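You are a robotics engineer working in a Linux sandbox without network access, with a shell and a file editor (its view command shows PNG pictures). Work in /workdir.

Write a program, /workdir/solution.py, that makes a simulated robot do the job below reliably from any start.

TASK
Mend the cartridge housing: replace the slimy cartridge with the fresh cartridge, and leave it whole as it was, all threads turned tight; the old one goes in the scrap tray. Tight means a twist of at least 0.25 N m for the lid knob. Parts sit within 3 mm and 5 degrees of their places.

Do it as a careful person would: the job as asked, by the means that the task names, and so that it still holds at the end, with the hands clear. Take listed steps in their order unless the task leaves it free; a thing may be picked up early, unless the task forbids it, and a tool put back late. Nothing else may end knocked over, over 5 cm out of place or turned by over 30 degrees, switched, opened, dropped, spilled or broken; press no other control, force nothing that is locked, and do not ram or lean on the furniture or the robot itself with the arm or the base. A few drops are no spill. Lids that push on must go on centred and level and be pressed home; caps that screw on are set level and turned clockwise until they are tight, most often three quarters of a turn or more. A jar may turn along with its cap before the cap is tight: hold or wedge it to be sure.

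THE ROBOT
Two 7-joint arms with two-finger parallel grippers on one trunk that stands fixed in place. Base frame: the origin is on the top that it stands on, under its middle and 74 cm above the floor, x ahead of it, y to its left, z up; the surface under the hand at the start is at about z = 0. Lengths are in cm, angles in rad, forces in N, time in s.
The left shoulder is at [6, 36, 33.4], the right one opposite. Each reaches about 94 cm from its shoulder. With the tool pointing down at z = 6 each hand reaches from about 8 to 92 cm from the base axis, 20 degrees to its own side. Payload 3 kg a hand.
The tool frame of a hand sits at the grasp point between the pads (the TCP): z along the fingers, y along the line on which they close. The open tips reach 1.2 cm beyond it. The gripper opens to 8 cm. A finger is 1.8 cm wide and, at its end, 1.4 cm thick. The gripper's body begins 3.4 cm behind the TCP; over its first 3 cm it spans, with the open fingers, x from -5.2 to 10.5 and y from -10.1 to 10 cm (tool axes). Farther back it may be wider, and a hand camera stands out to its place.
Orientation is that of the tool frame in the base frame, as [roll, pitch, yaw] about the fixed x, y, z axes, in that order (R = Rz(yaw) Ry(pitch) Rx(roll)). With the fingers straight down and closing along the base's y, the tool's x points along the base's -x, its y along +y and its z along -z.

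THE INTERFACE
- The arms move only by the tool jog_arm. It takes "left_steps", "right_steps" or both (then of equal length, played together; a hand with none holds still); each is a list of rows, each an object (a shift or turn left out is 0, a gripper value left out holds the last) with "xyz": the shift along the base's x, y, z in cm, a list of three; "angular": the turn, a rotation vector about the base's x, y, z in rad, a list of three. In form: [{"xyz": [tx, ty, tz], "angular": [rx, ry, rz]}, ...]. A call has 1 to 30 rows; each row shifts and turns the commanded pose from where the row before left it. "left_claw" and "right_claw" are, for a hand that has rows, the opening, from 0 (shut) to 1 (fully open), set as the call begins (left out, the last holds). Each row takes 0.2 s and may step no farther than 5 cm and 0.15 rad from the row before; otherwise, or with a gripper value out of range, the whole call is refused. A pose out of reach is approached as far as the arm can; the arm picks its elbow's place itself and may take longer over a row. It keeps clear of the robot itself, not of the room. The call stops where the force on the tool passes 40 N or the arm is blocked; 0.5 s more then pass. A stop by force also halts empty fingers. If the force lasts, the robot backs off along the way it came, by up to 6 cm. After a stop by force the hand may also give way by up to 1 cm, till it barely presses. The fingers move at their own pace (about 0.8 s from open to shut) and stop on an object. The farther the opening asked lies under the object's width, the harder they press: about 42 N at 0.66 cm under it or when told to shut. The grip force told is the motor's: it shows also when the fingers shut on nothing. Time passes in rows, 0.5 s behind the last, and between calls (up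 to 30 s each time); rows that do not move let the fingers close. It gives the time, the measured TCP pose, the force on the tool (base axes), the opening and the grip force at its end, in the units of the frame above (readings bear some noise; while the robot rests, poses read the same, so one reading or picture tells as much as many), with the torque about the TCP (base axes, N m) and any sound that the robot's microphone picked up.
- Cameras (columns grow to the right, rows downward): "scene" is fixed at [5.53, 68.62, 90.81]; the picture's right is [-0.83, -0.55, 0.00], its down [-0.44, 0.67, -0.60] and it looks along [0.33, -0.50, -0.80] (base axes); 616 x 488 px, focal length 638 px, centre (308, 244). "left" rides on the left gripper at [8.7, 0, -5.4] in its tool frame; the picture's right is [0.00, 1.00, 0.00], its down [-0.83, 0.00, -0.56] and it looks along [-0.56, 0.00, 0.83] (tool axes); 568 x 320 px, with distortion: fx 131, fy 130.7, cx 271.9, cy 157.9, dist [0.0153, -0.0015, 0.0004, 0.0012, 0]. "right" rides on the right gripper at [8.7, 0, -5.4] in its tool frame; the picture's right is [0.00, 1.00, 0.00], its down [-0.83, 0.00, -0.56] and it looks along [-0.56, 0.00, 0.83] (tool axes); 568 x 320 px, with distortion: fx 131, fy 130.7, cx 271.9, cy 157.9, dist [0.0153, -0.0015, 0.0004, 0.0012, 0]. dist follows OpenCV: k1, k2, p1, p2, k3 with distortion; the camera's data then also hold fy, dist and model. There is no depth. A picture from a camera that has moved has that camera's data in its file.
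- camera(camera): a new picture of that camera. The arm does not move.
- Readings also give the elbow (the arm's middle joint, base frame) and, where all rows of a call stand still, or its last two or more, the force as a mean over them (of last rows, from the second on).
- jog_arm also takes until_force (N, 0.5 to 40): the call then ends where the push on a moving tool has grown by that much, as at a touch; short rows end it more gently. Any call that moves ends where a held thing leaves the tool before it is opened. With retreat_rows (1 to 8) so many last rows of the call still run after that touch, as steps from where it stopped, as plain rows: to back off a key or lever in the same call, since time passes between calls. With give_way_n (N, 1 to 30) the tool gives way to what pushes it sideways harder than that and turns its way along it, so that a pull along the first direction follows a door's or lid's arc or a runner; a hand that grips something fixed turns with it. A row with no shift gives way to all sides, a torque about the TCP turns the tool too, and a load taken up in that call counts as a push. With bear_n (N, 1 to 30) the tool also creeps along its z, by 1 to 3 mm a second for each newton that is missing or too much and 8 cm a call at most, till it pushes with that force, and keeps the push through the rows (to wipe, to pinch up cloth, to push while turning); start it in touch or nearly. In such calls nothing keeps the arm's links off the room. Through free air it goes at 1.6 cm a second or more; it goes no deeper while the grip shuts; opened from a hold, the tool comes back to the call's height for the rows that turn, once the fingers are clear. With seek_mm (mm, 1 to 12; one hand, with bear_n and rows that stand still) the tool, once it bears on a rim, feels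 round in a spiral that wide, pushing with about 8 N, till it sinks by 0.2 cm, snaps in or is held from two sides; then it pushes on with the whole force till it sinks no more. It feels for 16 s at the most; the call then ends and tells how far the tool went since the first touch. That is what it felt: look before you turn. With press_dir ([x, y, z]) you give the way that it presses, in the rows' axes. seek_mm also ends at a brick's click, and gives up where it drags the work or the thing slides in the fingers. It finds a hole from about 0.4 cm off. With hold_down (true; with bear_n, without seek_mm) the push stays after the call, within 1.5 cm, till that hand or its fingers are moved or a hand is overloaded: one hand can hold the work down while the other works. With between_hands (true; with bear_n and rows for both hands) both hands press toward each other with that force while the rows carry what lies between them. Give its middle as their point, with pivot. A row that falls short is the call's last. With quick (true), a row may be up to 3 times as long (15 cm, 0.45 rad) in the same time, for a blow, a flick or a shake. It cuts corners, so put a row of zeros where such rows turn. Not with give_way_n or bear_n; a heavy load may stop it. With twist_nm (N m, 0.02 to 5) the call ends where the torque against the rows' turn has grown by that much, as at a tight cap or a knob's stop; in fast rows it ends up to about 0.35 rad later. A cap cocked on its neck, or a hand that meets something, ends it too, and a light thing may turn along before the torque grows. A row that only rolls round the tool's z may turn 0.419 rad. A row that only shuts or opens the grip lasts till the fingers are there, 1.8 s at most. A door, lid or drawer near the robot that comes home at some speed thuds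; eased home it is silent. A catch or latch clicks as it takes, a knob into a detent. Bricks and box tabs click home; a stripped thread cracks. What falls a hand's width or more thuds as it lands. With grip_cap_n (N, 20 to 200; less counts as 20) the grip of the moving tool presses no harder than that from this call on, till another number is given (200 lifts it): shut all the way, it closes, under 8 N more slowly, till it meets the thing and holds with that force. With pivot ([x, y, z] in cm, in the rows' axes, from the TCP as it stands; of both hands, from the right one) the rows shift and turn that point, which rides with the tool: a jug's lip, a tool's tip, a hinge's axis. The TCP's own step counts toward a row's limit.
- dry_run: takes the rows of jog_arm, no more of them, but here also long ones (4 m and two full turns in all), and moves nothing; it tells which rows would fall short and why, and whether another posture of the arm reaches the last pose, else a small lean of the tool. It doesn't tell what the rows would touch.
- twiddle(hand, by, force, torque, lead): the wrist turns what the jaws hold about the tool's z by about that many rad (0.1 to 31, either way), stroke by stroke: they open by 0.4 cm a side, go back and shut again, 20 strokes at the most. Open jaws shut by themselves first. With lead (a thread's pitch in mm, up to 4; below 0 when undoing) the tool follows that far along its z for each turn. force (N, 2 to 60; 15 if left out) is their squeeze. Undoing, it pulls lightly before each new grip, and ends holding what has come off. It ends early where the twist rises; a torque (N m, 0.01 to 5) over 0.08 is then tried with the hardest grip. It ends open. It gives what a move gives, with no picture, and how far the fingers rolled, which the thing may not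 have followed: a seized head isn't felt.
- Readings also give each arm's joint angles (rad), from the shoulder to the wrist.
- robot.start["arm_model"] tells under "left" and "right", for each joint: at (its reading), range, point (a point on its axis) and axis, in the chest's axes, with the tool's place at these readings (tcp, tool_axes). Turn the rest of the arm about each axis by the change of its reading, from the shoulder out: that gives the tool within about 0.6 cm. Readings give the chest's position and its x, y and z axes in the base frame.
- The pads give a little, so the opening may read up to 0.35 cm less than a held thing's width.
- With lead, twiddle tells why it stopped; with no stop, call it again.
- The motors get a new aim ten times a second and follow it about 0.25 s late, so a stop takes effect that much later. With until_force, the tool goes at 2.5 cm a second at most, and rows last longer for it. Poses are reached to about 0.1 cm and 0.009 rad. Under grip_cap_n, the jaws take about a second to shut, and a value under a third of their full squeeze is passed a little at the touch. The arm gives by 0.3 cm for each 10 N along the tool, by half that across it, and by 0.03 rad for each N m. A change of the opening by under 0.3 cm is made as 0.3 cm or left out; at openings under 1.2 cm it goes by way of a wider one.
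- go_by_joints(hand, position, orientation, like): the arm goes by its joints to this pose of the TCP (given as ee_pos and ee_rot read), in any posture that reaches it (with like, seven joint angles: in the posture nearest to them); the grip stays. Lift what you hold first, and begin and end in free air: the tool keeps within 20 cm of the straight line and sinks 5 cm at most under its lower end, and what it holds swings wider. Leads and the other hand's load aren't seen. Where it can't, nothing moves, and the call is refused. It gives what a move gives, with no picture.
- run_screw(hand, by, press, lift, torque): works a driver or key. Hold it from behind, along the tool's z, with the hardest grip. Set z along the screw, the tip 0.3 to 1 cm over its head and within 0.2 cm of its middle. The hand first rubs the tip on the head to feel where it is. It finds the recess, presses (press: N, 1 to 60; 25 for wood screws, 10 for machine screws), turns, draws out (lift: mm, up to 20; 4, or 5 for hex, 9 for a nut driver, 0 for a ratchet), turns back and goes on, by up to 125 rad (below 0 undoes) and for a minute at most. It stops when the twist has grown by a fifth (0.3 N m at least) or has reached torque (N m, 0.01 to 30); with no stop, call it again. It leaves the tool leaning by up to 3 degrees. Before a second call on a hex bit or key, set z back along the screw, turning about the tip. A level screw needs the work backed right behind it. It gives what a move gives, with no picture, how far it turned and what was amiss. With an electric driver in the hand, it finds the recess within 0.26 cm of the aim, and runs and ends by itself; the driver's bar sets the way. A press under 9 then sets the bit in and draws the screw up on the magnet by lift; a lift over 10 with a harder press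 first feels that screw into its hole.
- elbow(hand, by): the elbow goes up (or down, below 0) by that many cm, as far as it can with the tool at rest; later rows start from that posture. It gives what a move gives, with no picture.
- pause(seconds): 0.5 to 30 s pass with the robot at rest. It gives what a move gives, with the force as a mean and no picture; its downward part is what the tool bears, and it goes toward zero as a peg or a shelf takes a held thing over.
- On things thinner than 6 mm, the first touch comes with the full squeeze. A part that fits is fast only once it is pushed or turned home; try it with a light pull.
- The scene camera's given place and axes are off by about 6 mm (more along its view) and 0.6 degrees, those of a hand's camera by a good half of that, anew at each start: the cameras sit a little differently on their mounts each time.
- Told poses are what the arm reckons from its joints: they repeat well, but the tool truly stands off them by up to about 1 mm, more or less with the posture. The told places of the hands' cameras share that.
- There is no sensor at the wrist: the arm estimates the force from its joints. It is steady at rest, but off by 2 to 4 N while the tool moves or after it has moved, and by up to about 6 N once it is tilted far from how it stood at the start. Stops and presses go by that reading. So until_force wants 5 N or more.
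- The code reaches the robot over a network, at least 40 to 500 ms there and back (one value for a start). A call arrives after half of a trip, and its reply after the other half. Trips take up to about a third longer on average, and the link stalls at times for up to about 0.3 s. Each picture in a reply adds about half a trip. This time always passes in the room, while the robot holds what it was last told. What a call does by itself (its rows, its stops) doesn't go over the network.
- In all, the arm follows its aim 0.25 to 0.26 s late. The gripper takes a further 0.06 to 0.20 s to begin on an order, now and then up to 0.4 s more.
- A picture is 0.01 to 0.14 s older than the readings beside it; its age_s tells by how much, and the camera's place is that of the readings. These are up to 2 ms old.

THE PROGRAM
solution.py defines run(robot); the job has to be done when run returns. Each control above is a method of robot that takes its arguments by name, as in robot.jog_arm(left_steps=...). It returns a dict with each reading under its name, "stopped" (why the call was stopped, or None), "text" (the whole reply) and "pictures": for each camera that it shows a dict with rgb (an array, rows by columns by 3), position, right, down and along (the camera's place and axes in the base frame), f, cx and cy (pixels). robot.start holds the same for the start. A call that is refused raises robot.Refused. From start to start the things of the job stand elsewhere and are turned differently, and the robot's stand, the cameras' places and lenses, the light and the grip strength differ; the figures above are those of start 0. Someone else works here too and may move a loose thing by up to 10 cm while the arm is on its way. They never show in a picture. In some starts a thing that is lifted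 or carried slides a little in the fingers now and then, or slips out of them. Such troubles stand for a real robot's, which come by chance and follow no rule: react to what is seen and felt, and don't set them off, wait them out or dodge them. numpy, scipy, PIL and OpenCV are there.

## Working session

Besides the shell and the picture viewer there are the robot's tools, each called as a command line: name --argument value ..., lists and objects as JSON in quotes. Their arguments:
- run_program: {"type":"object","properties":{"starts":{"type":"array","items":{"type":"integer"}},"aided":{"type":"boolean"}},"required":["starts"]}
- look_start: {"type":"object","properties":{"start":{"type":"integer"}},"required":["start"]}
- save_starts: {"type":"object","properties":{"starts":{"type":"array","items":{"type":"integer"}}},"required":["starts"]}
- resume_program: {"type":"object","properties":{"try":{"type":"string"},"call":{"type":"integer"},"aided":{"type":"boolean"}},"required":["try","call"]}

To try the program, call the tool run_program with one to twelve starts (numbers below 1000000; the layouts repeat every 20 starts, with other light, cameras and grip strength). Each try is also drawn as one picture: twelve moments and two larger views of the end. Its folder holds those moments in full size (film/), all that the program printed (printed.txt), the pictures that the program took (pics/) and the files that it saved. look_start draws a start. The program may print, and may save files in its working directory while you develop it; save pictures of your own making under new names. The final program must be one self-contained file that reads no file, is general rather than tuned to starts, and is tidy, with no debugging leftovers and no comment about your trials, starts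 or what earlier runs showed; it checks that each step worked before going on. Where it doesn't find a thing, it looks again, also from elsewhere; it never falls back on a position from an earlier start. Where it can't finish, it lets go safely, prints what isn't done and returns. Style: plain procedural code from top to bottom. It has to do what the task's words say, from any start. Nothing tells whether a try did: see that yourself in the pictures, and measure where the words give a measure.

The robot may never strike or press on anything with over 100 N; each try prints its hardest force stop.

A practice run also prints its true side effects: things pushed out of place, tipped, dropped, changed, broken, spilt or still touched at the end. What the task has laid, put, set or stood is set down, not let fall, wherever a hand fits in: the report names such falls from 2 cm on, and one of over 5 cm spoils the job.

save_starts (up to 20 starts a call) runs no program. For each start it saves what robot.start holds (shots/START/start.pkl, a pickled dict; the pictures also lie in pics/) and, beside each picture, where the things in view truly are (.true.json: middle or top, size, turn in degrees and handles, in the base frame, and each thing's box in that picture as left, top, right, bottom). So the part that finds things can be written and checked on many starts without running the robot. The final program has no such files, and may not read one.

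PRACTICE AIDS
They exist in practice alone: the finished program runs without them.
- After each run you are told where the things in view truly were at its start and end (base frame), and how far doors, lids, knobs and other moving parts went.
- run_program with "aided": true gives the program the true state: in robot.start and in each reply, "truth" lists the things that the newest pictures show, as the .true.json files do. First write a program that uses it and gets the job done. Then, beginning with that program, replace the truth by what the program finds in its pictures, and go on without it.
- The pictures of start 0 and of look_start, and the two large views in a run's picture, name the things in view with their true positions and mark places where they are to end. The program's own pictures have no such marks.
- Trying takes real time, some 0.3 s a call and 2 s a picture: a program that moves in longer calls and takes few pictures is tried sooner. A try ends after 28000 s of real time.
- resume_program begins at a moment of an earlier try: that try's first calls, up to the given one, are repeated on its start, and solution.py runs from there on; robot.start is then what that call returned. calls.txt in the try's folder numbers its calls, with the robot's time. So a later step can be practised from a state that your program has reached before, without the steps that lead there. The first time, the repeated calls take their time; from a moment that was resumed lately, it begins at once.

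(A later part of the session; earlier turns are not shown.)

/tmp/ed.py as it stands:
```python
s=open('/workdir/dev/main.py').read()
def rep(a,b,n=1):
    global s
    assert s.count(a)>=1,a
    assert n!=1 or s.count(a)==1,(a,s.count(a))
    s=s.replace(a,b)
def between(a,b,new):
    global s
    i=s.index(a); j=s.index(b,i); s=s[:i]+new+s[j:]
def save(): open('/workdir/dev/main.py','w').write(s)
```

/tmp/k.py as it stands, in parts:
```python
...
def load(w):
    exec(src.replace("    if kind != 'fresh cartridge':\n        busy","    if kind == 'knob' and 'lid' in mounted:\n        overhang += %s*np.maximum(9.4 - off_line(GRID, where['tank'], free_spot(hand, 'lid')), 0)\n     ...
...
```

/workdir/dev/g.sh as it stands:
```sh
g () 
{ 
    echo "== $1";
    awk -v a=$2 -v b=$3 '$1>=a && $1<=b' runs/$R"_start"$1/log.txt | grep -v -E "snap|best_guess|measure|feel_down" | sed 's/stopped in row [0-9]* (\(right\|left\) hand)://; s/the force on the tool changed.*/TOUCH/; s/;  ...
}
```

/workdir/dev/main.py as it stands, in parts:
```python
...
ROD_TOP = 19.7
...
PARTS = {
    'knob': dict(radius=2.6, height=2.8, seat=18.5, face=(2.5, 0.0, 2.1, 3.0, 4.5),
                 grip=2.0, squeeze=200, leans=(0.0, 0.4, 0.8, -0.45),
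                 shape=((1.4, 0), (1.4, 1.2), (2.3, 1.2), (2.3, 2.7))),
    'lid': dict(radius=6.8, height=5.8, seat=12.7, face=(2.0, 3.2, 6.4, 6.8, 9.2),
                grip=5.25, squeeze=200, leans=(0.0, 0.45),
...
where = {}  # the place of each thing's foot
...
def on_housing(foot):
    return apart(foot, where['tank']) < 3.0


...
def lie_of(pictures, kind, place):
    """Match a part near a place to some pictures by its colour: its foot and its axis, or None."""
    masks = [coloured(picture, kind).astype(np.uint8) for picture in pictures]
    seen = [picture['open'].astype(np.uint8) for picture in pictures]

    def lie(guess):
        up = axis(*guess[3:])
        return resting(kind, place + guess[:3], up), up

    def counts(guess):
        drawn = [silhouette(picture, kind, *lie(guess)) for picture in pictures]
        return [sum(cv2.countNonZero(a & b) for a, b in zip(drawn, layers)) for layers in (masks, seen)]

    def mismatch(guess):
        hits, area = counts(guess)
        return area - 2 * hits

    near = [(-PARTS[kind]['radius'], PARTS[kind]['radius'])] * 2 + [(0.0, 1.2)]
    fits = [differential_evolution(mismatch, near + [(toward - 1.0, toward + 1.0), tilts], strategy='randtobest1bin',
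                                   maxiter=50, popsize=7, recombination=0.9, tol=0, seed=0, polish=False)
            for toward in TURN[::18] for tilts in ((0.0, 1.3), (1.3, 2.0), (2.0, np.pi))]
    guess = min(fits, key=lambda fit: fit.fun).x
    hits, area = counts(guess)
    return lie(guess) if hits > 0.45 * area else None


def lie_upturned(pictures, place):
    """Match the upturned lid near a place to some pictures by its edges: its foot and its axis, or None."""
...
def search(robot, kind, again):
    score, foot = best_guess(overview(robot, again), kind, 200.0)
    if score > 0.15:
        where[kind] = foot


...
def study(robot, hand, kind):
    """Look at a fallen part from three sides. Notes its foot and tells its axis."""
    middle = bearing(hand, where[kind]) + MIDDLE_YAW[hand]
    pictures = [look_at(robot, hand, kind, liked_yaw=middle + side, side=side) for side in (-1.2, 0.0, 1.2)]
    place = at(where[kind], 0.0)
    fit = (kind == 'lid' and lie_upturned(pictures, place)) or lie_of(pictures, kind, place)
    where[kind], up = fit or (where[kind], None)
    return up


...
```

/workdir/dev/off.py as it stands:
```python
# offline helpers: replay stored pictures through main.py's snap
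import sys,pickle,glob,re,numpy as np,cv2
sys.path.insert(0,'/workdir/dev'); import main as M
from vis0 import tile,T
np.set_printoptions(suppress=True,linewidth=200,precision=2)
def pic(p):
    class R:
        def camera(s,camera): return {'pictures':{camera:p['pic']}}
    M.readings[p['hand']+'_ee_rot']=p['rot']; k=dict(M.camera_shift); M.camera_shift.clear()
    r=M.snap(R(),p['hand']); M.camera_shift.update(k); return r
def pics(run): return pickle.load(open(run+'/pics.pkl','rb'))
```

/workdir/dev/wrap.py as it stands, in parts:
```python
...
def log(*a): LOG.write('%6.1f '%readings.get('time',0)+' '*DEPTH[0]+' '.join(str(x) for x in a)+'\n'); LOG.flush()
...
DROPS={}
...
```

View /tmp/v.png

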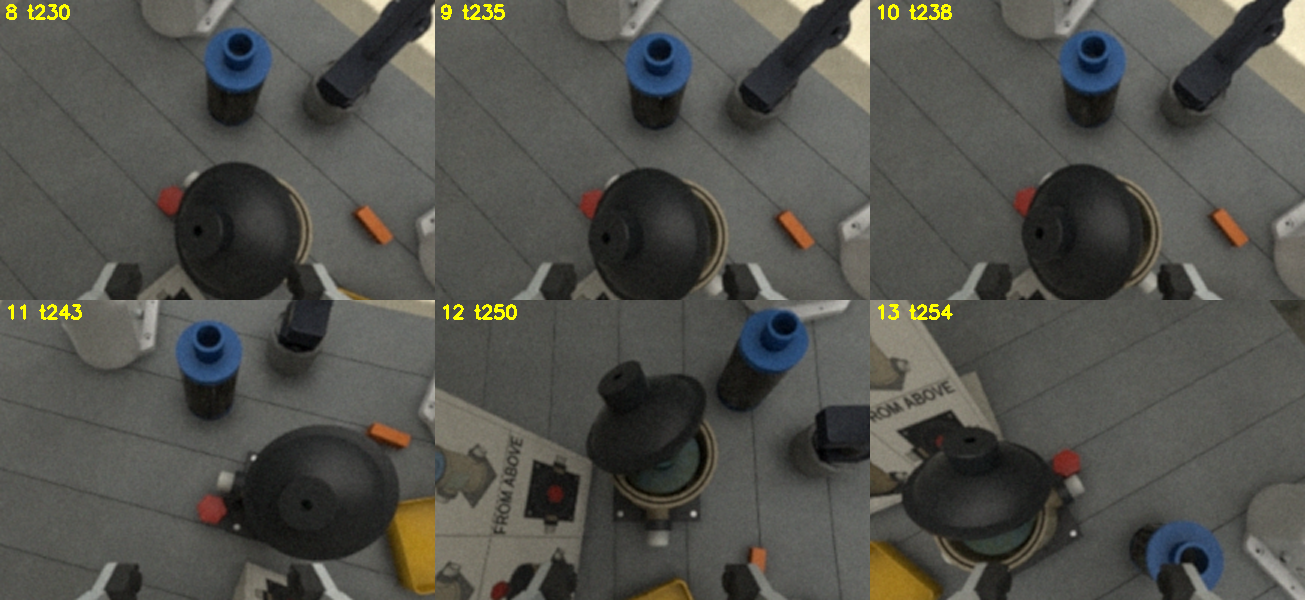

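```bash
cd /workdir; cat > /tmp/e1.py <<'EOF'
exec(open('/tmp/ed.py').read())
rep('''    near = [(-PARTS[kind]['radius'], PARTS[kind]['radius'])] * 2 + [(0.0, 1.2)]
''','''    levels = (PARTS[kind]['seat'] - 1.5, ROD_TOP) if on_housing(place) else (0.0, 1.2)
    near = [(-PARTS[kind]['radius'], PARTS[kind]['radius'])] * 2 + [levels]
''')
rep('''    fit = (kind == 'lid' and lie_upturned(pictures, place)) or lie_of(pictures, kind, place)
''','''    fit = (kind == 'lid' and not on_housing(place) and lie_upturned(pictures, place)) or lie_of(pictures, kind, place)
''')
save()
EOF
python3 /tmp/e1.py
cat > /tmp/t2.py <<'EOF'
import sys; sys.path.insert(0,'/workdir/dev')
from off import *
import time
for s in (1003,1004,1009,1016):
    run='/workdir/runs/055_start%d'%s
    P=pics(run); L=open(run+'/log.txt').read().split('\n')
    st=pickle.load(open(run+'/state.pkl','rb')); M.where.update(st['where'])
    last=None; n=0
    for l in L:
        m=re.search(r'snap (\d+)',l)
        if m: last=int(m.group(1))
        m=re.search(r'lie_upturned \(pic,pic,pic\) \[(.*?)\]',l)
        if m:
            place=np.array(eval(m.group(1)))
            t=[x for x in P[last]['truth'] if x['name']=='housing lid']
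            if not t or t[0]['centre'][2]<10: continue
            tk=[x for x in P[last]['truth'] if x['name']=='housing tank']
            n+=1
            if n>3: break
            t0=time.time()
            r=M.lie_of([pic(P[i]) for i in range(last-2,last+1)],'lid',place)
            print(s,last,place,'tank',M.where['tank'],tk and tk[0]['centre'],'onh',M.on_housing(place),'->',r and (r[0],np.degrees(np.arccos(r[1][2])).round(),r[0]+r[1]*2.9),'true',t[0]['centre'],t[0]['tilt'],'%.0fs'%(time.time()-t0))
EOF
python3 /tmp/t2.py
```

```text
1003 37 [25.25  4.75  0.  ] tank [25.04  5.08  0.  ] [25.0, 5.0, 9.9] onh True -> (array([25.91,  4.79, 15.51]), np.float64(30.0), array([27.19,  4.13, 18.02])) true [27.1, 4.0, 18.4] 30 17s
1003 43 [25.25  4.5   0.  ] tank [25.04  5.08  0.  ] [25.0, 5.0, 9.9] onh True -> (array([25.86,  4.7 , 15.44]), np.float64(30.0), array([27.16,  4.03, 17.95])) true [27.0, 3.9, 18.4] 30 16s
1003 49 [25.75  4.5   0.  ] tank [25.04  5.08  0.  ] [25.0, 5.0, 9.9] onh True -> (array([26.38,  4.83, 15.51]), np.float64(29.0), array([27.77,  5.1 , 18.05])) true [27.5, 4.9, 18.5] 27 17s
1004 13 [31.5   3.25  0.  ] tank [30.09  4.87  0.  ] [30.0, 5.0, 9.9] onh True -> (array([32.16,  3.08, 15.04]), np.float64(33.0), array([33.3 ,  1.99, 17.47])) true [33.0, 2.1, 18.1] 33 16s
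1004 19 [31.5  3.5  0. ] tank [30.09  4.87  0.  ] [30.0, 5.0, 9.9] onh True -> (array([32.14,  3.22, 14.98]), np.float64(31.0), array([33.25,  2.24, 17.47])) true [33.0, 2.4, 18.1] 31 17s
1004 25 [31.5  3.5  0. ] tank [30.09  4.87  0.  ] [30.0, 5.0, 9.9] onh True -> (array([32.14,  3.34, 15.07]), np.float64(32.0), array([33.37,  2.43, 17.53])) true [33.1, 2.5, 18.0] 31 16s
1009 41 [ 26.5 -11.    0. ] tank [ 24.91 -10.11   0.  ] [25.0, -10.0, 9.9] onh True -> (array([ 26.69, -11.51,  15.25]), np.float64(28.0), array([ 27.42, -12.64,  17.82])) true [27.2, -12.3, 18.5] 26 17s
1009 47 [ 25.  -10.5   0. ] tank [ 24.91 -10.11   0.  ] [25.0, -10.0, 9.9] onh True -> (array([ 25.61, -10.69,  15.55]), np.float64(31.0), array([ 26.64, -11.79,  18.03])) true [26.5, -11.7, 18.4] 30 16s
1009 54 [ 24.75 -10.75   0.  ] tank [ 24.91 -10.11   0.  ] [25.0, -10.0, 9.9] onh True -> (array([ 25.4 , -10.83,  15.65]), np.float64(31.0), array([ 26.55, -11.78,  18.15])) true [26.5, -11.7, 18.5] 29 17s
1016 36 [20.5  -0.25  0.  ] tank [20.08 -0.02  0.  ] [20.0, 0.0, 9.9] onh True -> (array([20.62, -0.66, 15.63]), np.float64(32.0), array([21.35, -1.99, 18.1 ])) true [21.3, -1.9, 18.4] 30 16s
1016 42 [20.25 -0.25  0.  ] tank [20.08 -0.02  0.  ] [20.0, 0.0, 9.9] onh True -> (array([20.62, -0.7 , 15.67]), np.float64(32.0), array([21.33, -2.08, 18.12])) true [21.2, -1.9, 18.4] 30 17s
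1016 48 [20.25 -0.25  0.  ] tank [20.08 -0.02  0.  ] [20.0, 0.0, 9.9] onh True -> (array([20.62, -0.71, 15.64]), np.float64(33.0), array([21.31, -2.12, 18.08])) true [21.2, -1.9, 18.4] 30 16s
```

```bash
cd /workdir; cat > dev/drops.py <<'EOF'

# ---- drops
DROPS.update({('lid',False):1,('lid',True):1})
DROP_AT={'knob':(1,16),'lid':(1.0,6.0),'old cartridge':(2,12),'fresh cartridge':(2,12)}
EOF
cat dev/main.py dev/wrap.py dev/drops.py > solution.py
```

```text
(no output)
```

run_program --starts '[1002,1003,1004,1007,1009,1011,1014,1016]' --aided true

```text
start 1002: the program ran to its end; ended at 671 s after 207 calls; force stops 0; side effects: none; picture: runs/056_start1002/film.png
truly, at the start (base frame, cm): fresh cartridge middle [29.5, -30.2, 6.3], turned -85.0 degrees; housing lid middle [35.0, 0.0, 15.6], turned -90.0 degrees; lid knob middle [35.0, 0.0, 19.9], turned -90.0 degrees; scrap top [34.3, 28.6, 0.4], turned -71.0 degrees; leaflet middle [67.5, 23.0, 13.3], turned -84.0 degrees; scrap tray middle [34.3, 28.6, 1.5], turned -71.0 degrees; housing tank middle [35.0, 0.0, 9.9], turned -90.0 degrees
truly, at the end (base frame, cm): fresh cartridge middle [35.0, -0.1, 8.3], turned -86.0 degrees; housing lid middle [34.9, -0.1, 15.6], turned 102.0 degrees; lid knob middle [34.9, 0.0, 19.9], turned 158.0 degrees; slimy cartridge middle [34.3, 28.5, 6.7], turned -90.0 degrees; scrap top [34.3, 28.6, 0.4], turned -71.0 degrees
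t229 DROP lid at 3.5 from the housing
t250 study lid tilt 39 true (38, [39.1, -2.2, 17.8])
t450 DROP lid at 1.1 from the housing
Done: the fresh cartridge is in, the knob is tight and the old cartridge is in the tray.
end t671

start 1003: the program ran to its end; ended at 896 s after 313 calls; force stops 0; side effects: none; picture: runs/056_start1003/film.png
truly, at the start (base frame, cm): fresh cartridge middle [28.9, -19.4, 6.3], turned -129.0 degrees; housing lid middle [25.0, 5.0, 15.6], turned -90.0 degrees; lid knob middle [25.0, 5.0, 19.9], turned -90.0 degrees; scrap top [24.9, 33.4, 0.4], turned -105.0 degrees; leaflet middle [48.6, 28.9, 13.3], turned -90.0 degrees; scrap tray middle [24.9, 33.4, 1.5], turned -105.0 degrees
truly, at the end (base frame, cm): housing lid middle [25.0, 4.8, 15.6], turned 13.0 degrees; lid knob middle [24.9, 4.8, 19.9], turned -8.0 degrees; slimy cartridge middle [25.1, 33.4, 6.7], turned -135.0 degrees; scrap top [24.9, 33.4, 0.4], turned -105.0 degrees
t237 DROP lid at 3.6 from the housing
t262 study lid tilt 40 true (40, [29.3, 2.9, 17.8])
t508 stopped in row 2 (right hand): the arm was blocked (forearm on something outside); the commanded pos
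t532 DROP lid at 4.0 from the housing
t556 study lid tilt 41 true (39, [29.7, 4.1, 17.7])
Done: the fresh cartridge is in, the knob is tight and the old cartridge is in the tray.
end t896

start 1004: the program ran to its end; ended at 1005 s after 336 calls; force stops 0; side effects: none; picture: runs/056_start1004/film.png
truly, at the start (base frame, cm): fresh cartridge middle [13.4, -12.9, 6.3], turned 24.0 degrees; housing lid middle [30.0, 5.0, 15.6], turned -90.0 degrees; lid knob middle [30.0, 5.0, 19.9], turned -90.0 degrees; scrap top [29.7, 32.2, 0.4], turned -66.0 degrees; leaflet middle [53.7, 21.5, 13.3], turned -96.0 degrees; scrap tray middle [29.7, 32.2, 1.5], turned -66.0 degrees
truly, at the end (base frame, cm): fresh cartridge middle [29.8, 4.8, 8.3], turned 50.0 degrees; housing lid middle [29.8, 4.9, 15.6], turned 35.0 degrees; lid knob middle [29.8, 4.9, 19.9], turned -137.0 degrees; slimy cartridge middle [29.8, 32.1, 6.7], turned -105.0 degrees; scrap top [29.7, 32.2, 0.4], turned -66.0 degrees
t229 DROP lid at 4.9 from the housing
t304 study lid tilt 136 true (136, [67.9, -14.3, 3.6])
t504 study lid tilt 135 true (136, [67.9, -14.3, 3.6])
t636 DROP lid at 1.9 from the housing
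t661 study lid tilt 47 true (44, [30.6, 4.5, 18.7])
Done: the fresh cartridge is in, the knob is tight and the old cartridge is in the tray.
end t1005

start 1007: the program ran to its end; ended at 800 s after 285 calls; force stops 0; side effects: none; picture: runs/056_start1007/film.png
truly, at the start (base frame, cm): fresh cartridge middle [33.3, -26.4, 6.3], turned -5.0 degrees; housing lid middle [35.0, -5.0, 15.6], turned -90.0 degrees; lid knob middle [35.0, -5.0, 19.9], turned -90.0 degrees; scrap top [30.5, 22.1, 0.4], turned -82.0 degrees; leaflet middle [65.6, 21.1, 13.3], turned -96.0 degrees
truly, at the end (base frame, cm): fresh cartridge middle [35.0, -5.2, 8.3], turned -9.0 degrees; housing lid middle [35.0, -5.1, 15.6], turned -92.0 degrees; lid knob middle [34.9, -5.0, 19.9], turned -146.0 degrees; slimy cartridge middle [30.7, 22.2, 6.7], turned -90.0 degrees; scrap top [30.5, 22.1, 0.4], turned -82.0 degrees
t222 DROP lid at 1.7 from the housing
t242 study lid tilt 30 true (30, [37.1, -6.0, 18.4])
t388 set_down fresh cartridge failed, holds False, at [33.29, -26.49, 26.62], 21.4 from the housing
t464 DROP lid at 2.2 from the housing
t484 study lid tilt 30 true (29, [37.1, -5.8, 18.5])
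Done: the fresh cartridge is in, the knob is tight and the old cartridge is in the tray.
end t800

start 1009: the program ran to its end; ended at 1660 s after 596 calls; force stops 0; side effects: none; picture: runs/056_start1009/film.png
truly, at the start (base frame, cm): fresh cartridge middle [24.5, -37.9, 6.3], turned 1.0 degrees; housing lid middle [25.0, -10.0, 15.6], turned -90.0 degrees; lid knob middle [25.0, -10.0, 19.9], turned -90.0 degrees; scrap top [20.0, 11.5, 0.4], turned -95.0 degrees; leaflet middle [45.7, 22.6, 13.3], turned -87.0 degrees
truly, at the end (base frame, cm): housing lid middle [24.9, -10.1, 15.6], turned 121.0 degrees; lid knob middle [25.0, -10.0, 19.9], turned -157.0 degrees; slimy cartridge middle [19.9, 11.6, 6.7], turned -91.0 degrees; scrap top [19.9, 11.5, 0.4], turned -95.0 degrees
t240 DROP lid at 1.6 from the housing
t265 study lid tilt 31 true (30, [27.3, -10.2, 18.4])
t297 set_down lid failed, holds False, at [29.44, -10.51, 26.53], 4.5 from the housing
t324 study lid tilt 28 true (27, [27.5, -9.9, 18.5])
t440 set_down old cartridge failed, holds False, at [24.96, -9.94, 27.07], 0.1 from the housing
t607 DROP lid at 2.5 from the housing
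t632 study lid tilt 31 true (30, [27.2, -10.2, 18.4])
t784 set_down knob failed, holds False, at [41.96, -23.92, 13.86], 22.0 from the housing
t861 study knob tilt 177 true (180, [40.3, -15.5, 1.4])
t903 set_down knob failed, holds False, at [41.07, -17.75, 20.48], 17.9 from the housing
t958 study knob tilt 90 true (90, [43.5, -14.9, 2.2])
t998 set_down knob failed, holds False, at [44.1, -14.72, 19.89], 19.7 from the housing
t1072 study knob tilt 178 true (180, [23.7, -28.0, 1.4])
t1104 set_down knob failed, holds False, at [23.86, -28.08, 10.25], 18.0 from the housing
t1161 study knob tilt 179 true (180, [24.1, -28.5, 1.4])
t1202 set_down knob failed, holds False, at [39.88, -24.82, 20.59], 21.0 from the housing
t1285 study knob tilt 178 true (180, [58.1, -21.5, 1.4])
t1383 study knob tilt 90 true (90, [55.8, -22.5, 2.2])
Done: the fresh cartridge is in, the knob is tight and the old cartridge is in the tray.
end t1659

start 1011: the program ran to its end; ended at 1412 s after 467 calls; force stops 0; side effects: none; picture: runs/056_start1011/film.png
truly, at the start (base frame, cm): fresh cartridge middle [26.9, -27.2, 6.3], turned 101.0 degrees; housing lid middle [25.0, 0.0, 15.6], turned -90.0 degrees; lid knob middle [25.0, 0.0, 19.9], turned -90.0 degrees; scrap top [25.6, 30.0, 0.4], turned -119.0 degrees; leaflet middle [50.4, 23.3, 13.3], turned -92.0 degrees
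truly, at the end (base frame, cm): fresh cartridge middle [25.0, -0.1, 8.3], turned 115.0 degrees; housing lid middle [58.6, -9.9, 3.6], turned 58.0 degrees; lid knob middle [39.0, -17.0, 1.4], turned -1.0 degrees; slimy cartridge middle [25.7, 29.8, 6.7], turned -120.0 degrees; scrap top [25.6, 30.0, 0.4], turned -119.0 degrees
t256 DROP lid at 5.3 from the housing
t317 study lid tilt 136 true (136, [58.6, -9.9, 3.6])
t539 study lid tilt 136 true (136, [58.6, -9.9, 3.6])
t649 study lid tilt 136 true (136, [58.6, -9.9, 3.6])
t764 study lid tilt 136 true (136, [58.6, -9.9, 3.6])
t883 study lid tilt 136 true (136, [58.6, -9.9, 3.6])
t995 study lid tilt 136 true (136, [58.6, -9.9, 3.6])
t1111 study lid tilt 136 true (136, [58.6, -9.9, 3.6])
t1230 study lid tilt 136 true (136, [58.6, -9.9, 3.6])
t1344 study lid tilt 136 true (136, [58.6, -9.9, 3.6])
Stopped: the lid does not stand upright. Not done: put the lid on, turn the knob tight.
end t1412

start 1014: the program ran to its end; ended at 842 s after 285 calls; force stops 0; side effects: none; picture: runs/056_start1014/film.png
truly, at the start (base frame, cm): fresh cartridge middle [19.4, -27.0, 6.3], turned -59.0 degrees; housing lid middle [30.0, -5.0, 15.6], turned -90.0 degrees; lid knob middle [30.0, -5.0, 19.9], turned -90.0 degrees; leaflet middle [60.3, 19.3, 13.3], turned -83.0 degrees
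truly, at the end (base frame, cm): fresh cartridge middle [29.8, -5.0, 8.3], turned -59.0 degrees; housing lid middle [30.0, -5.0, 15.6], turned -28.0 degrees; lid knob middle [30.0, -5.0, 19.9], turned -134.0 degrees; slimy cartridge middle [26.6, 19.6, 6.7], turned -90.0 degrees; scrap top [26.7, 19.6, 0.4], turned -110.0 degrees
t479 DROP lid at 2.7 from the housing
t502 study lid tilt 31 true (30, [32.3, -5.5, 18.4])
Done: the fresh cartridge is in, the knob is tight and the old cartridge is in the tray.
end t842

start 1016: the program ran to its end; ended at 977 s after 313 calls; force stops 0; side effects: none; picture: runs/056_start1016/film.png
truly, at the start (base frame, cm): fresh cartridge middle [24.6, -24.4, 6.3], turned -40.0 degrees; housing lid middle [20.0, 0.0, 15.6], turned -90.0 degrees; lid knob middle [20.0, 0.0, 19.9], turned -90.0 degrees; scrap top [20.8, 29.6, 0.4], turned -89.0 degrees; leaflet middle [50.0, 22.5, 13.3], turned -96.0 degrees
truly, at the end (base frame, cm): housing lid middle [20.1, 0.0, 15.6], turned -40.0 degrees; lid knob middle [20.0, 0.0, 19.9], turned -32.0 degrees; slimy cartridge middle [20.8, 29.5, 6.7], turned -90.0 degrees; scrap top [20.8, 29.6, 0.4], turned -89.0 degrees
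t263 DROP lid at 1.1 from the housing
t295 study lid tilt 46 true (43, [20.6, -0.2, 18.7])
t330 set_down lid failed, holds False, at [23.04, -1.87, 26.74], 3.4 from the housing
t378 study lid tilt 32 true (29, [21.8, -0.3, 18.6])
t643 DROP lid at 5.7 from the housing
Done: the fresh cartridge is in, the knob is tight and the old cartridge is in the tray.
end t977
```

```bash
cd /workdir; . dev/g.sh; R=056; g 1011 530 650 | head -40; g 1003 470 535 | head -40
```

```text
== 1011
 530.9    best_way  right  None 2.46 -> (([45.97, -6.12, 30.0],2.88,0.72),([47.11, -8.8, 30.0],2.09,0.71),([47.11, -8.8, 23.02],2.09,0.71)) 
 539.3    lie_upturned (pic,pic,pic) [59.5, -9.75, 0.0] -> None 
 539.3    lie_of (pic,pic,pic) lid [59.5, -9.75, 0.0] -> ([60.1, -8.9, 5.68],[-0.57, -0.4, -0.72]) 
 539.3   study -> [-0.57, -0.4, -0.72] foot [60.1, -8.9, 5.68] tilt 136 centre err [-0.14, -0.14, -0.02] true tilt 136
 539.3   > stand_up  lid [-0.57, -0.4, -0.72]
 539.3    > pick_upturned  right [-0.57, -0.4, -0.72]
 539.3     best_way  right  lid 1.08  -> (([47.15, -8.86, 30.0],2.09,0.72),([56.16, -4.46, 30.0],0.61,0.45),([56.16, -4.46, 4.96],0.61,0.45),([56.16, -4.46, 26.96],0.61,0.45)) 
 567.8      move  right (([56.16, -4.46, 4.96],0.61,0.45)) 1.00 -> False at ([56.1, -4.42, 24.02],0.61,0.45) j56 [-0.346, 1.585] gap 5.99 F [-1.3, -0.3, -0.3]  TOUCH
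 569.0      move  right (([56.16, -4.46, 4.96],0.61,0.45)) 1.00 -> False at ([56.1, -4.42, 24.01],0.61,0.45) j56 [-0.342, 1.581] gap 5.99 F [-1.6, -0.1, 0.1]  TOUCH
 573.1    pick_upturned -> False 
 573.1    > pick_upturned  left [-0.57, -0.4, -0.72]
 578.6     best_way  left  lid -1.08  -> (([28.08, 62.02, 44.97],0.00,-0.00),([56.16, -4.46, 30.0],-2.53,-0.45),([56.16, -4.46, 4.96],-2.53,-0.45),([56.16, -4.46, 26.96],-2.53,-0.45)) 
 589.1      move  left (([56.16, -4.46, 4.96],-2.53,-0.45)) 1.00 -> False at ([56.2, -4.43, 24.04],-2.53,-0.45) j56 [0.377, 1.227] gap 5.98 F [0.3, 0.6, 0.8]  TOUCH
 590.4      move  left (([56.16, -4.46, 4.96],-2.53,-0.45)) 1.00 -> False at ([56.21, -4.43, 24.04],-2.53,-0.45) j56 [0.375, 1.222] gap 5.98 F [-0.6, -0.7, 1.2]  TOUCH
 594.4    pick_upturned -> False 
 594.4   stand_up -> None 
 594.4   > find  lid None
 600.8    best_way  right  None -0.00 -> (([28.02, -62.03, 44.95],-0.00,0.00),([28.02, -62.03, 44.95],-0.00,0.00),([59.55, -11.82, 24.38],-1.31,0.71),([60.89, -11.82, 24.38],-1.31,0.71),([60.89, -11.82, 23.02],-1.31,0.71)) 
 609.2    best_way  right  None -1.31 -> (([60.89, -11.86, 24.38],-1.31,0.71),([60.03, -12.68, 24.38],-1.31,0.71),([60.03, -12.68, 23.02],-1.31,0.71)) 
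 613.8    best_way  right  None -1.32 -> (([60.1, -12.73, 23.04],-1.32,0.71),([59.78, -12.68, 23.02],-1.31,0.71),([59.78, -12.68, 23.02],-1.31,0.71)) 
 616.7   find -> False where [59.25, -9.5, 0.0] err [0.65, 0.4, 4.3] tilt 136
 616.7   > study  right lid
 616.7    best_way  right  None 0.06 -> (([59.7, -12.64, 23.02],-1.31,0.72),([59.11, -12.64, 23.02],-1.31,0.72),([53.88, -20.7, 17.0],-1.05,0.71),([53.88, -20.7, 17.0],-1.05,0.71),([53.88, -20.7, 13.02],-1.05,0.71)) 
 623.8    best_way  right  None 1.26 -> (([53.85, -20.69, 30.0],-1.05,0.72),([50.73, -20.69, 30.0],-1.05,0.72),([45.7, -5.87, 30.0],2.88,0.71),([45.7, -5.87, 30.0],2.88,0.71),([45.7, -5.87, 23.02],2.88,0.71)) 
 640.1    best_way  right  None 2.46 -> (([45.7, -5.89, 30.0],2.88,0.71),([46.86, -8.55, 30.0],2.09,0.71),([46.86, -8.55, 23.02],2.09,0.71)) 
 648.7    lie_upturned (pic,pic,pic) [59.25, -9.5, 0.0] -> None 
 648.7    lie_of (pic,pic,pic) lid [59.25, -9.5, 0.0] -> ([60.07, -8.83, 5.68],[-0.56, -0.4, -0.72]) 
 648.7   study -> [-0.56, -0.4, -0.72] foot [60.07, -8.83, 5.68] tilt 136 centre err [-0.17, -0.09, -0.01] true tilt 136
 648.7   > stand_up  lid [-0.56, -0.4, -0.72]
 648.7    > pick_upturned  right [-0.56, -0.4, -0.72]
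 648.7     best_way  right  lid 1.08  -> (([46.91, -8.56, 30.0],2.10,0.72),([56.09, -4.41, 30.0],3.76,-0.45),([56.09, -4.41, 4.96],3.76,-0.45),([56.09, -4.41, 26.96],3.76,-0.45)) 
== 1003
 476.9   find -> True where [54.6, -6.74, 0.0] err [-0.0, 0.16, 0.0] tilt 0
 476.9   > shift  right lid [25.05, 5.08, 12.7]
 476.9    > pick  right lid [0.0, 0.0, 1.0]
 476.9     > surround  right lid [0.0, 0.0, 1.0]
 476.9      best_way  right  lid 1.14  -> (([56.31, -3.85, 18.95],1.05,0.70),([54.87, -6.58, 18.95],0.52,0.45),([54.87, -6.58, 5.25],0.52,0.45),([54.87, -6.58, 27.25],0.52,0.45)) 
 480.2       ELBOW {'hand': 'right', 'by': 30} [19.81, -14.97, 54.2] ([54.62, -6.86, 18.26],0.53,0.46)
 481.6      move  right (([56.31, -3.85, 18.95],1.05,0.70),([54.87, -6.58, 18.95],0.52,0.45)) -> False at ([54.65, -6.95, 18.21],0.53,0.46) j56 [0.183, 1.405] gap 7.18 F [-0.8, 0.8, -1.4]  
 481.6     surround -> False at ([54.65, -6.95, 18.21],0.53,0.46) j56 [0.183, 1.405] gap 7.18 F [-0.8, 0.8, -1.4]  
 483.2    pick -> False at ([54.87, -6.71, 23.2],0.53,0.47) j56 [0.243, 1.525] gap 7.18 F [0.8, 1.1, -0.3]  
 483.2   shift -> False 
 483.2   > find  lid None
 483.2    best_way  right  None 0.53 -> (([54.87, -6.71, 23.2],0.53,0.47),([56.11, -4.12, 17.0],1.05,0.71),([56.11, -4.12, 13.02],1.05,0.71)) 
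 488.6   find -> True where [54.6, -6.78, 0.0] err [-0.0, 0.12, 0.0] tilt 0
 488.6   > find  tank right
 488.6    best_way  right  None 1.04 -> (([56.36, -3.98, 30.0],1.04,0.70),([26.57, 7.7, 30.0],1.05,0.71),([26.57, 7.7, 26.22],1.05,0.71)) 
 495.5   find -> True where [25.02, 5.09, 0.0] err [0.02, 0.09, 0.0] tilt 0
 495.5   > find  lid None
 495.5    best_way  right  None 1.05 -> (([26.58, 7.69, 30.0],1.05,0.72),([56.11, -4.16, 30.0],1.05,0.71),([56.11, -4.16, 13.02],1.05,0.71)) 
 507.2     move  right (([56.11, -4.16, 13.02],1.05,0.71)) 1.00 -> False at ([56.5, -3.98, 13.72],1.05,0.70) j56 [0.23, 1.63] gap 7.99 F [0.5, -0.8, 0.8]  
 508.3     move  right (([56.11, -4.16, 13.02],1.05,0.71)) 1.00 -> False at ([56.34, -3.88, 13.61],1.05,0.70) j56 [0.237, 1.625] gap 7.99 F [0.5, -1.4, 0.3]  the arm was blocked (forearm on something outside)
 508.3   find -> True where [54.61, -6.77, 0.0] err [0.01, 0.13, 0.0] tilt 0
 508.3   > shift  right lid [25.02, 5.09, 12.7]
 508.3    > pick  right lid [0.0, 0.0, 1.0]
 508.3     > surround  right lid [0.0, 0.0, 1.0]
 508.3      best_way  right  lid 1.14  -> (([56.34, -3.88, 19.86],1.05,0.70),([55.18, -3.88, 19.86],1.05,0.70),([54.92, -6.77, 19.86],0.00,0.45),([54.92, -6.77, 19.86],0.00,0.45),([54.92, -6.77, 5.25],0.00,0.45),([54.92, -6.77, 27.25],0.00,0.45)) 
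 513.2       ELBOW {'hand': 'right', 'by': 30} [19.73, -15.68, 55.0] ([54.82, -6.85, 19.83],0.01,0.45)
 522.5     surround -> True at ([54.64, -6.73, 5.23],-0.00,0.45) j56 [0.73, 1.262] gap 7.18 F [-0.1, -0.6, -1.9]  
 524.7    pick -> True at ([54.65, -6.74, 5.23],-0.00,0.45) j56 [0.73, 1.262] gap 4.25 F [-0.2, -0.1, -2.1]  
 533.6   shift -> False 
 533.6   > find  lid None
 533.6    best_way  right  None -0.00 -> (([29.07, 3.63, 31.72],-0.00,0.45),([31.65, 4.4, 26.22],0.26,0.71),([31.65, 4.4, 26.22],0.26,0.71)) 
```

```bash
cd /workdir; . dev/g.sh; R=056; g 1009 755 1210 | grep -v -E "best_way.*None|ELBOW|free_spot" | cut -c1-260 | head -80
```

```text
== 1009
 755.0   find -> True where [24.93, -10.06, 12.7] err [-0.07, -0.06, 0.0] tilt 0
 755.0  seat -> None 
 755.0 fit -> None 
 755.0 > fit  knob
 755.0  > seat  knob
 755.0   > find  lid right
 757.7   find -> True where [24.92, -10.07, 12.7] err [-0.08, -0.07, 0.0] tilt 0
 757.7   > find  knob None
 767.7   find -> True where [41.88, -23.87, 0.0] err [-0.02, -0.07, 0.0] tilt 0
 767.7   > shift  right knob [24.92, -10.07, 19.0]
 767.7    > pick  right knob [0.0, 0.0, 1.0]
 767.7     > surround  right knob [0.0, 0.0, 1.0]
 767.7      best_way  right  knob 0.94  -> (([44.78, -22.98, 17.0],0.26,0.71),([42.13, -23.74, 17.0],0.51,0.40),([42.13, -23.74, 2.0],0.51,0.40),([42.13, -23.74, 24.0],0.51,0.40)) 
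 779.4     surround -> True at ([41.99, -23.87, 2.02],0.51,0.39) j56 [0.148, 0.658] gap 7.17 F [-0.4, 0.0, -1.6]  
 781.7    pick -> True at ([41.98, -23.87, 2.01],0.51,0.39) j56 [0.148, 0.658] gap 4.38 F [-0.5, -0.1, -1.5]  
 781.7    > set_down  right knob [24.92, -10.07, 19.0] -0.39
 781.7     best_way  right  knob 0.51  -> (([41.98, -23.87, 23.5],0.51,0.39),([24.97, -10.04, 23.5],0.51,0.39),([24.97, -10.04, 21.0],0.51,0.39)) 
 787.9   shift -> False 
 787.9   > find  knob None
 834.2   find -> False where [40.25, -15.5, 0.0] err [-0.05, 0.0, 0.0] tilt 180
 834.2   > study  right knob
 861.2    lie_of (pic,pic,pic) knob [40.25, -15.5, 0.0] -> ([40.07, -15.52, 2.86],[0.06, 0.0, -1.0]) 
 861.2   study -> [0.06, 0.0, -1.0] foot [40.07, -15.52, 2.86] tilt 177 centre err [-0.14, -0.01, 0.06] true tilt 180
 861.2   > stand_up  knob [0.06, 0.0, -1.0]
 861.2    > pick  right knob [0.06, 0.0, -1.0]
 861.2     > surround  right knob [0.06, 0.0, -1.0]
 861.2      best_way  right  knob 0.94  -> (([51.41, -10.13, 21.5],-0.52,0.72),([40.57, -15.7, 21.5],2.68,-0.60),([40.57, -15.7, 1.8],2.68,-0.60),([40.57, -15.7, 23.8],2.68,-0.60)) 
 895.9     surround -> True at ([40.31, -15.54, 1.81],2.68,-0.60) j56 [0.897, 0.986] gap 7.17 F [-0.4, 1.3, 0.1]  
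 898.6    pick -> True at ([40.32, -15.53, 1.81],2.69,-0.60) j56 [0.897, 0.993] gap 4.97 F [-1.4, 1.7, 0.7]  
 898.6    > set_down  right knob [43.25, -22.25, 0.0] -2.49
 898.6     best_way  right  knob 2.69  -> (([40.32, -15.53, 20.5],2.69,-0.60),([42.86, -22.51, 20.5],0.59,0.92),([42.86, -22.51, 2.3],0.59,0.92)) 
 907.1   stand_up -> None 
 907.1   > find  knob None
 933.6   find -> False where [43.75, -14.75, 0.0] err [0.25, 0.15, 1.1] tilt 90
 933.6   > study  right knob
 958.1    lie_of (pic,pic,pic) knob [43.75, -14.75, 0.0] -> ([42.17, -15.4, 2.32],[0.94, 0.34, -0.01]) 
 958.1   study -> [0.94, 0.34, -0.01] foot [42.17, -15.4, 2.32] tilt 90 centre err [-0.01, -0.02, 0.11] true tilt 90
 958.1   > stand_up  knob [0.94, 0.34, -0.01]
 958.1    > pick  right knob [0.94, 0.34, -0.01]
 958.1     > surround  right knob [0.94, 0.34, -0.01]
 958.1      best_way  right  knob 0.94  -> (([56.14, -15.67, 17.0],-1.05,0.72),([53.01, -15.67, 17.0],-1.05,0.72),([44.44, -14.57, 17.0],3.49,-0.60),([44.44, -14.57, 17.0],3.49,-0.60),([44.44, -14.57, 2.31],3.49,-0.60),([44.44, -14.57, 24.31],3.49,-0
 993.0     surround -> True at ([44.15, -14.71, 2.28],3.50,-0.60) j56 [0.119, 1.044] gap 7.21 F [-1.4, 2.1, -2.2]  
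 995.3    pick -> True at ([44.15, -14.71, 2.28],3.50,-0.60) j56 [0.119, 1.044] gap 4.97 F [-1.4, 2.1, -2.0]  
 995.3    > set_down  right knob [44.25, -21.5, 0.0] -0.98
 995.3     best_way  right  knob 3.50  -> (([44.15, -14.71, 20.5],3.50,-0.60),([44.33, -21.44, 20.5],0.62,0.92),([44.33, -21.44, 2.07],0.62,0.92)) 
1002.0   stand_up -> None 
1002.0   > find  knob None
1043.1   find -> False where [23.75, -28.0, 0.0] err [0.05, 0.0, 0.0] tilt 180
1043.1   > study  right knob
1072.4    lie_of (pic,pic,pic) knob [23.75, -28.0, 0.0] -> ([23.74, -28.09, 2.8],[0.0, 0.03, -1.0]) 
1072.4   study -> [0.0, 0.03, -1.0] foot [23.74, -28.09, 2.8] tilt 178 centre err [0.04, -0.04, 0.01] true tilt 180
1072.4   > stand_up  knob [0.0, 0.03, -1.0]
1072.4    > pick  right knob [0.0, 0.03, -1.0]
1072.4     > surround  right knob [0.0, 0.03, -1.0]
1072.4      best_way  right  knob 0.94  -> (([34.91, -22.63, 21.5],-0.52,0.71),([24.28, -28.36, 21.5],-0.55,0.90),([24.28, -28.36, 1.8],-0.55,0.90),([24.28, -28.36, 23.8],-0.55,0.90)) 
1100.5     surround -> True at ([23.85, -28.07, 1.79],-0.55,0.90) j56 [0.696, 0.93] gap 7.17 F [2.3, 2.1, -0.5]  
1102.8    pick -> True at ([23.86, -28.07, 1.77],-0.56,0.90) j56 [0.698, 0.93] gap 4.38 F [2.3, 2.1, -0.5]  
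1102.8    > set_down  right knob [42.25, -24.5, 0.0] 2.26
1102.8     best_way  right  knob -0.56  -> (([23.86, -28.07, 20.5],-0.56,0.90),([41.81, -24.23, 20.5],2.59,-0.60),([41.81, -24.23, 2.35],2.59,-0.60)) 
1109.2   stand_up -> None 
1109.2   > find  knob None
1133.4   find -> False where [24.0, -28.5, 0.0] err [-0.1, 0.0, 0.0] tilt 180
1133.4   > study  right knob
1161.1    lie_of (pic,pic,pic) knob [24.0, -28.5, 0.0] -> ([24.06, -28.68, 2.8],[-0.0, 0.01, -1.0]) 
1161.1   study -> [-0.0, 0.01, -1.0] foot [24.06, -28.68, 2.8] tilt 179 centre err [-0.04, -0.16, -0.0] true tilt 180
1161.1   > stand_up  knob [-0.0, 0.01, -1.0]
1161.1    > pick  right knob [-0.0, 0.01, -1.0]
1161.1     > surround  right knob [-0.0, 0.01, -1.0]
1161.1      best_way  right  knob 0.94  -> (([33.43, -20.44, 22.7],-0.26,0.72),([24.55, -29.05, 22.7],-0.66,0.90),([24.55, -29.05, 1.8],-0.66,0.90),([24.55, -29.05, 23.8],-0.66,0.90)) 
1190.0     surround -> True at ([24.12, -28.78, 1.82],-0.66,0.91) j56 [0.754, 0.935] gap 7.17 F [0.5, 1.8, -1.6]  
1192.3    pick -> True at ([24.13, -28.79, 1.82],-0.66,0.91) j56 [0.754, 0.935] gap 4.9 F [0.5, 1.8, -1.4]  
1192.3    > set_down  right knob [42.25, -24.5, 0.0] 2.24
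1192.3     best_way  right  knob -0.66  -> (([24.13, -28.79, 20.5],-0.66,0.91),([41.78, -24.3, 20.5],2.74,-0.60),([41.78, -24.3, 2.34],2.74,-0.60)) 
1206.0   stand_up -> None 
1206.0   > find  knob None
```

View /workdir/runs/056_start1011/film.png

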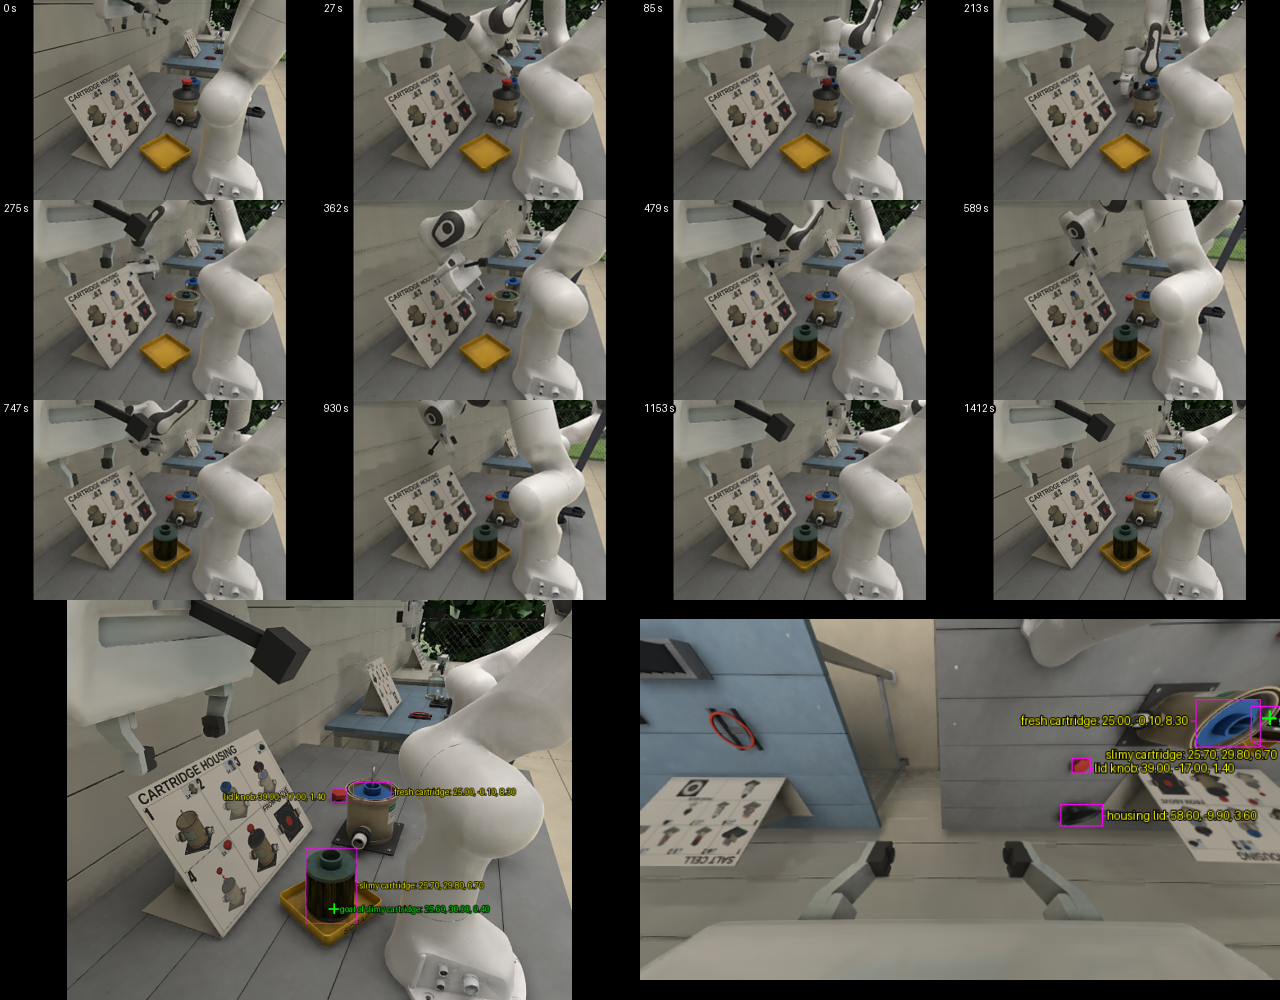

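```bash
cd /workdir; cat > /tmp/t3.py <<'EOF'
import sys; sys.path.insert(0,'/workdir/dev')
from off import *
rows=[]
for s in (1011,1003):
    run='/workdir/runs/056_start%d'%s
    P=pics(run); st=pickle.load(open(run+'/state.pkl','rb'))
    c=st['room']['clutter']; print(st['room']['ahead'],st['where'])
    im=np.dstack([np.clip(c*9,0,255)]*3).astype(np.uint8)[::-1,::-1]
    im=cv2.resize(im,(568,320))
    rows.append(np.hstack([P[0]['pic']['rgb'],P[1]['pic']['rgb'],im]))
cv2.imwrite('/tmp/v.png',np.vstack(rows)[...,::-1])
EOF
python3 /tmp/t3.py
```

```text
74.0 {'knob': array([ 39.03, -16.99,   0.  ]), 'fresh cartridge': array([25.04, -0.04,  2.  ]), 'tray': array([25.54, 29.89,  0.  ]), 'tank': array([25.04, -0.04,  0.  ]), 'old cartridge': array([25.67, 29.75,  0.4 ]), 'lid': array([60.16, -8.88,  5.68])}
74.0 {'knob': array([24.91,  4.9 , 18.5 ]), 'fresh cartridge': array([25.05,  5.14,  2.  ]), 'tray': array([24.96, 33.38,  0.  ]), 'tank': array([25.05,  5.14,  0.  ]), 'old cartridge': array([25.08, 33.37,  0.4 ]), 'lid': array([25.05,  5.14, 12.7 ])}
```

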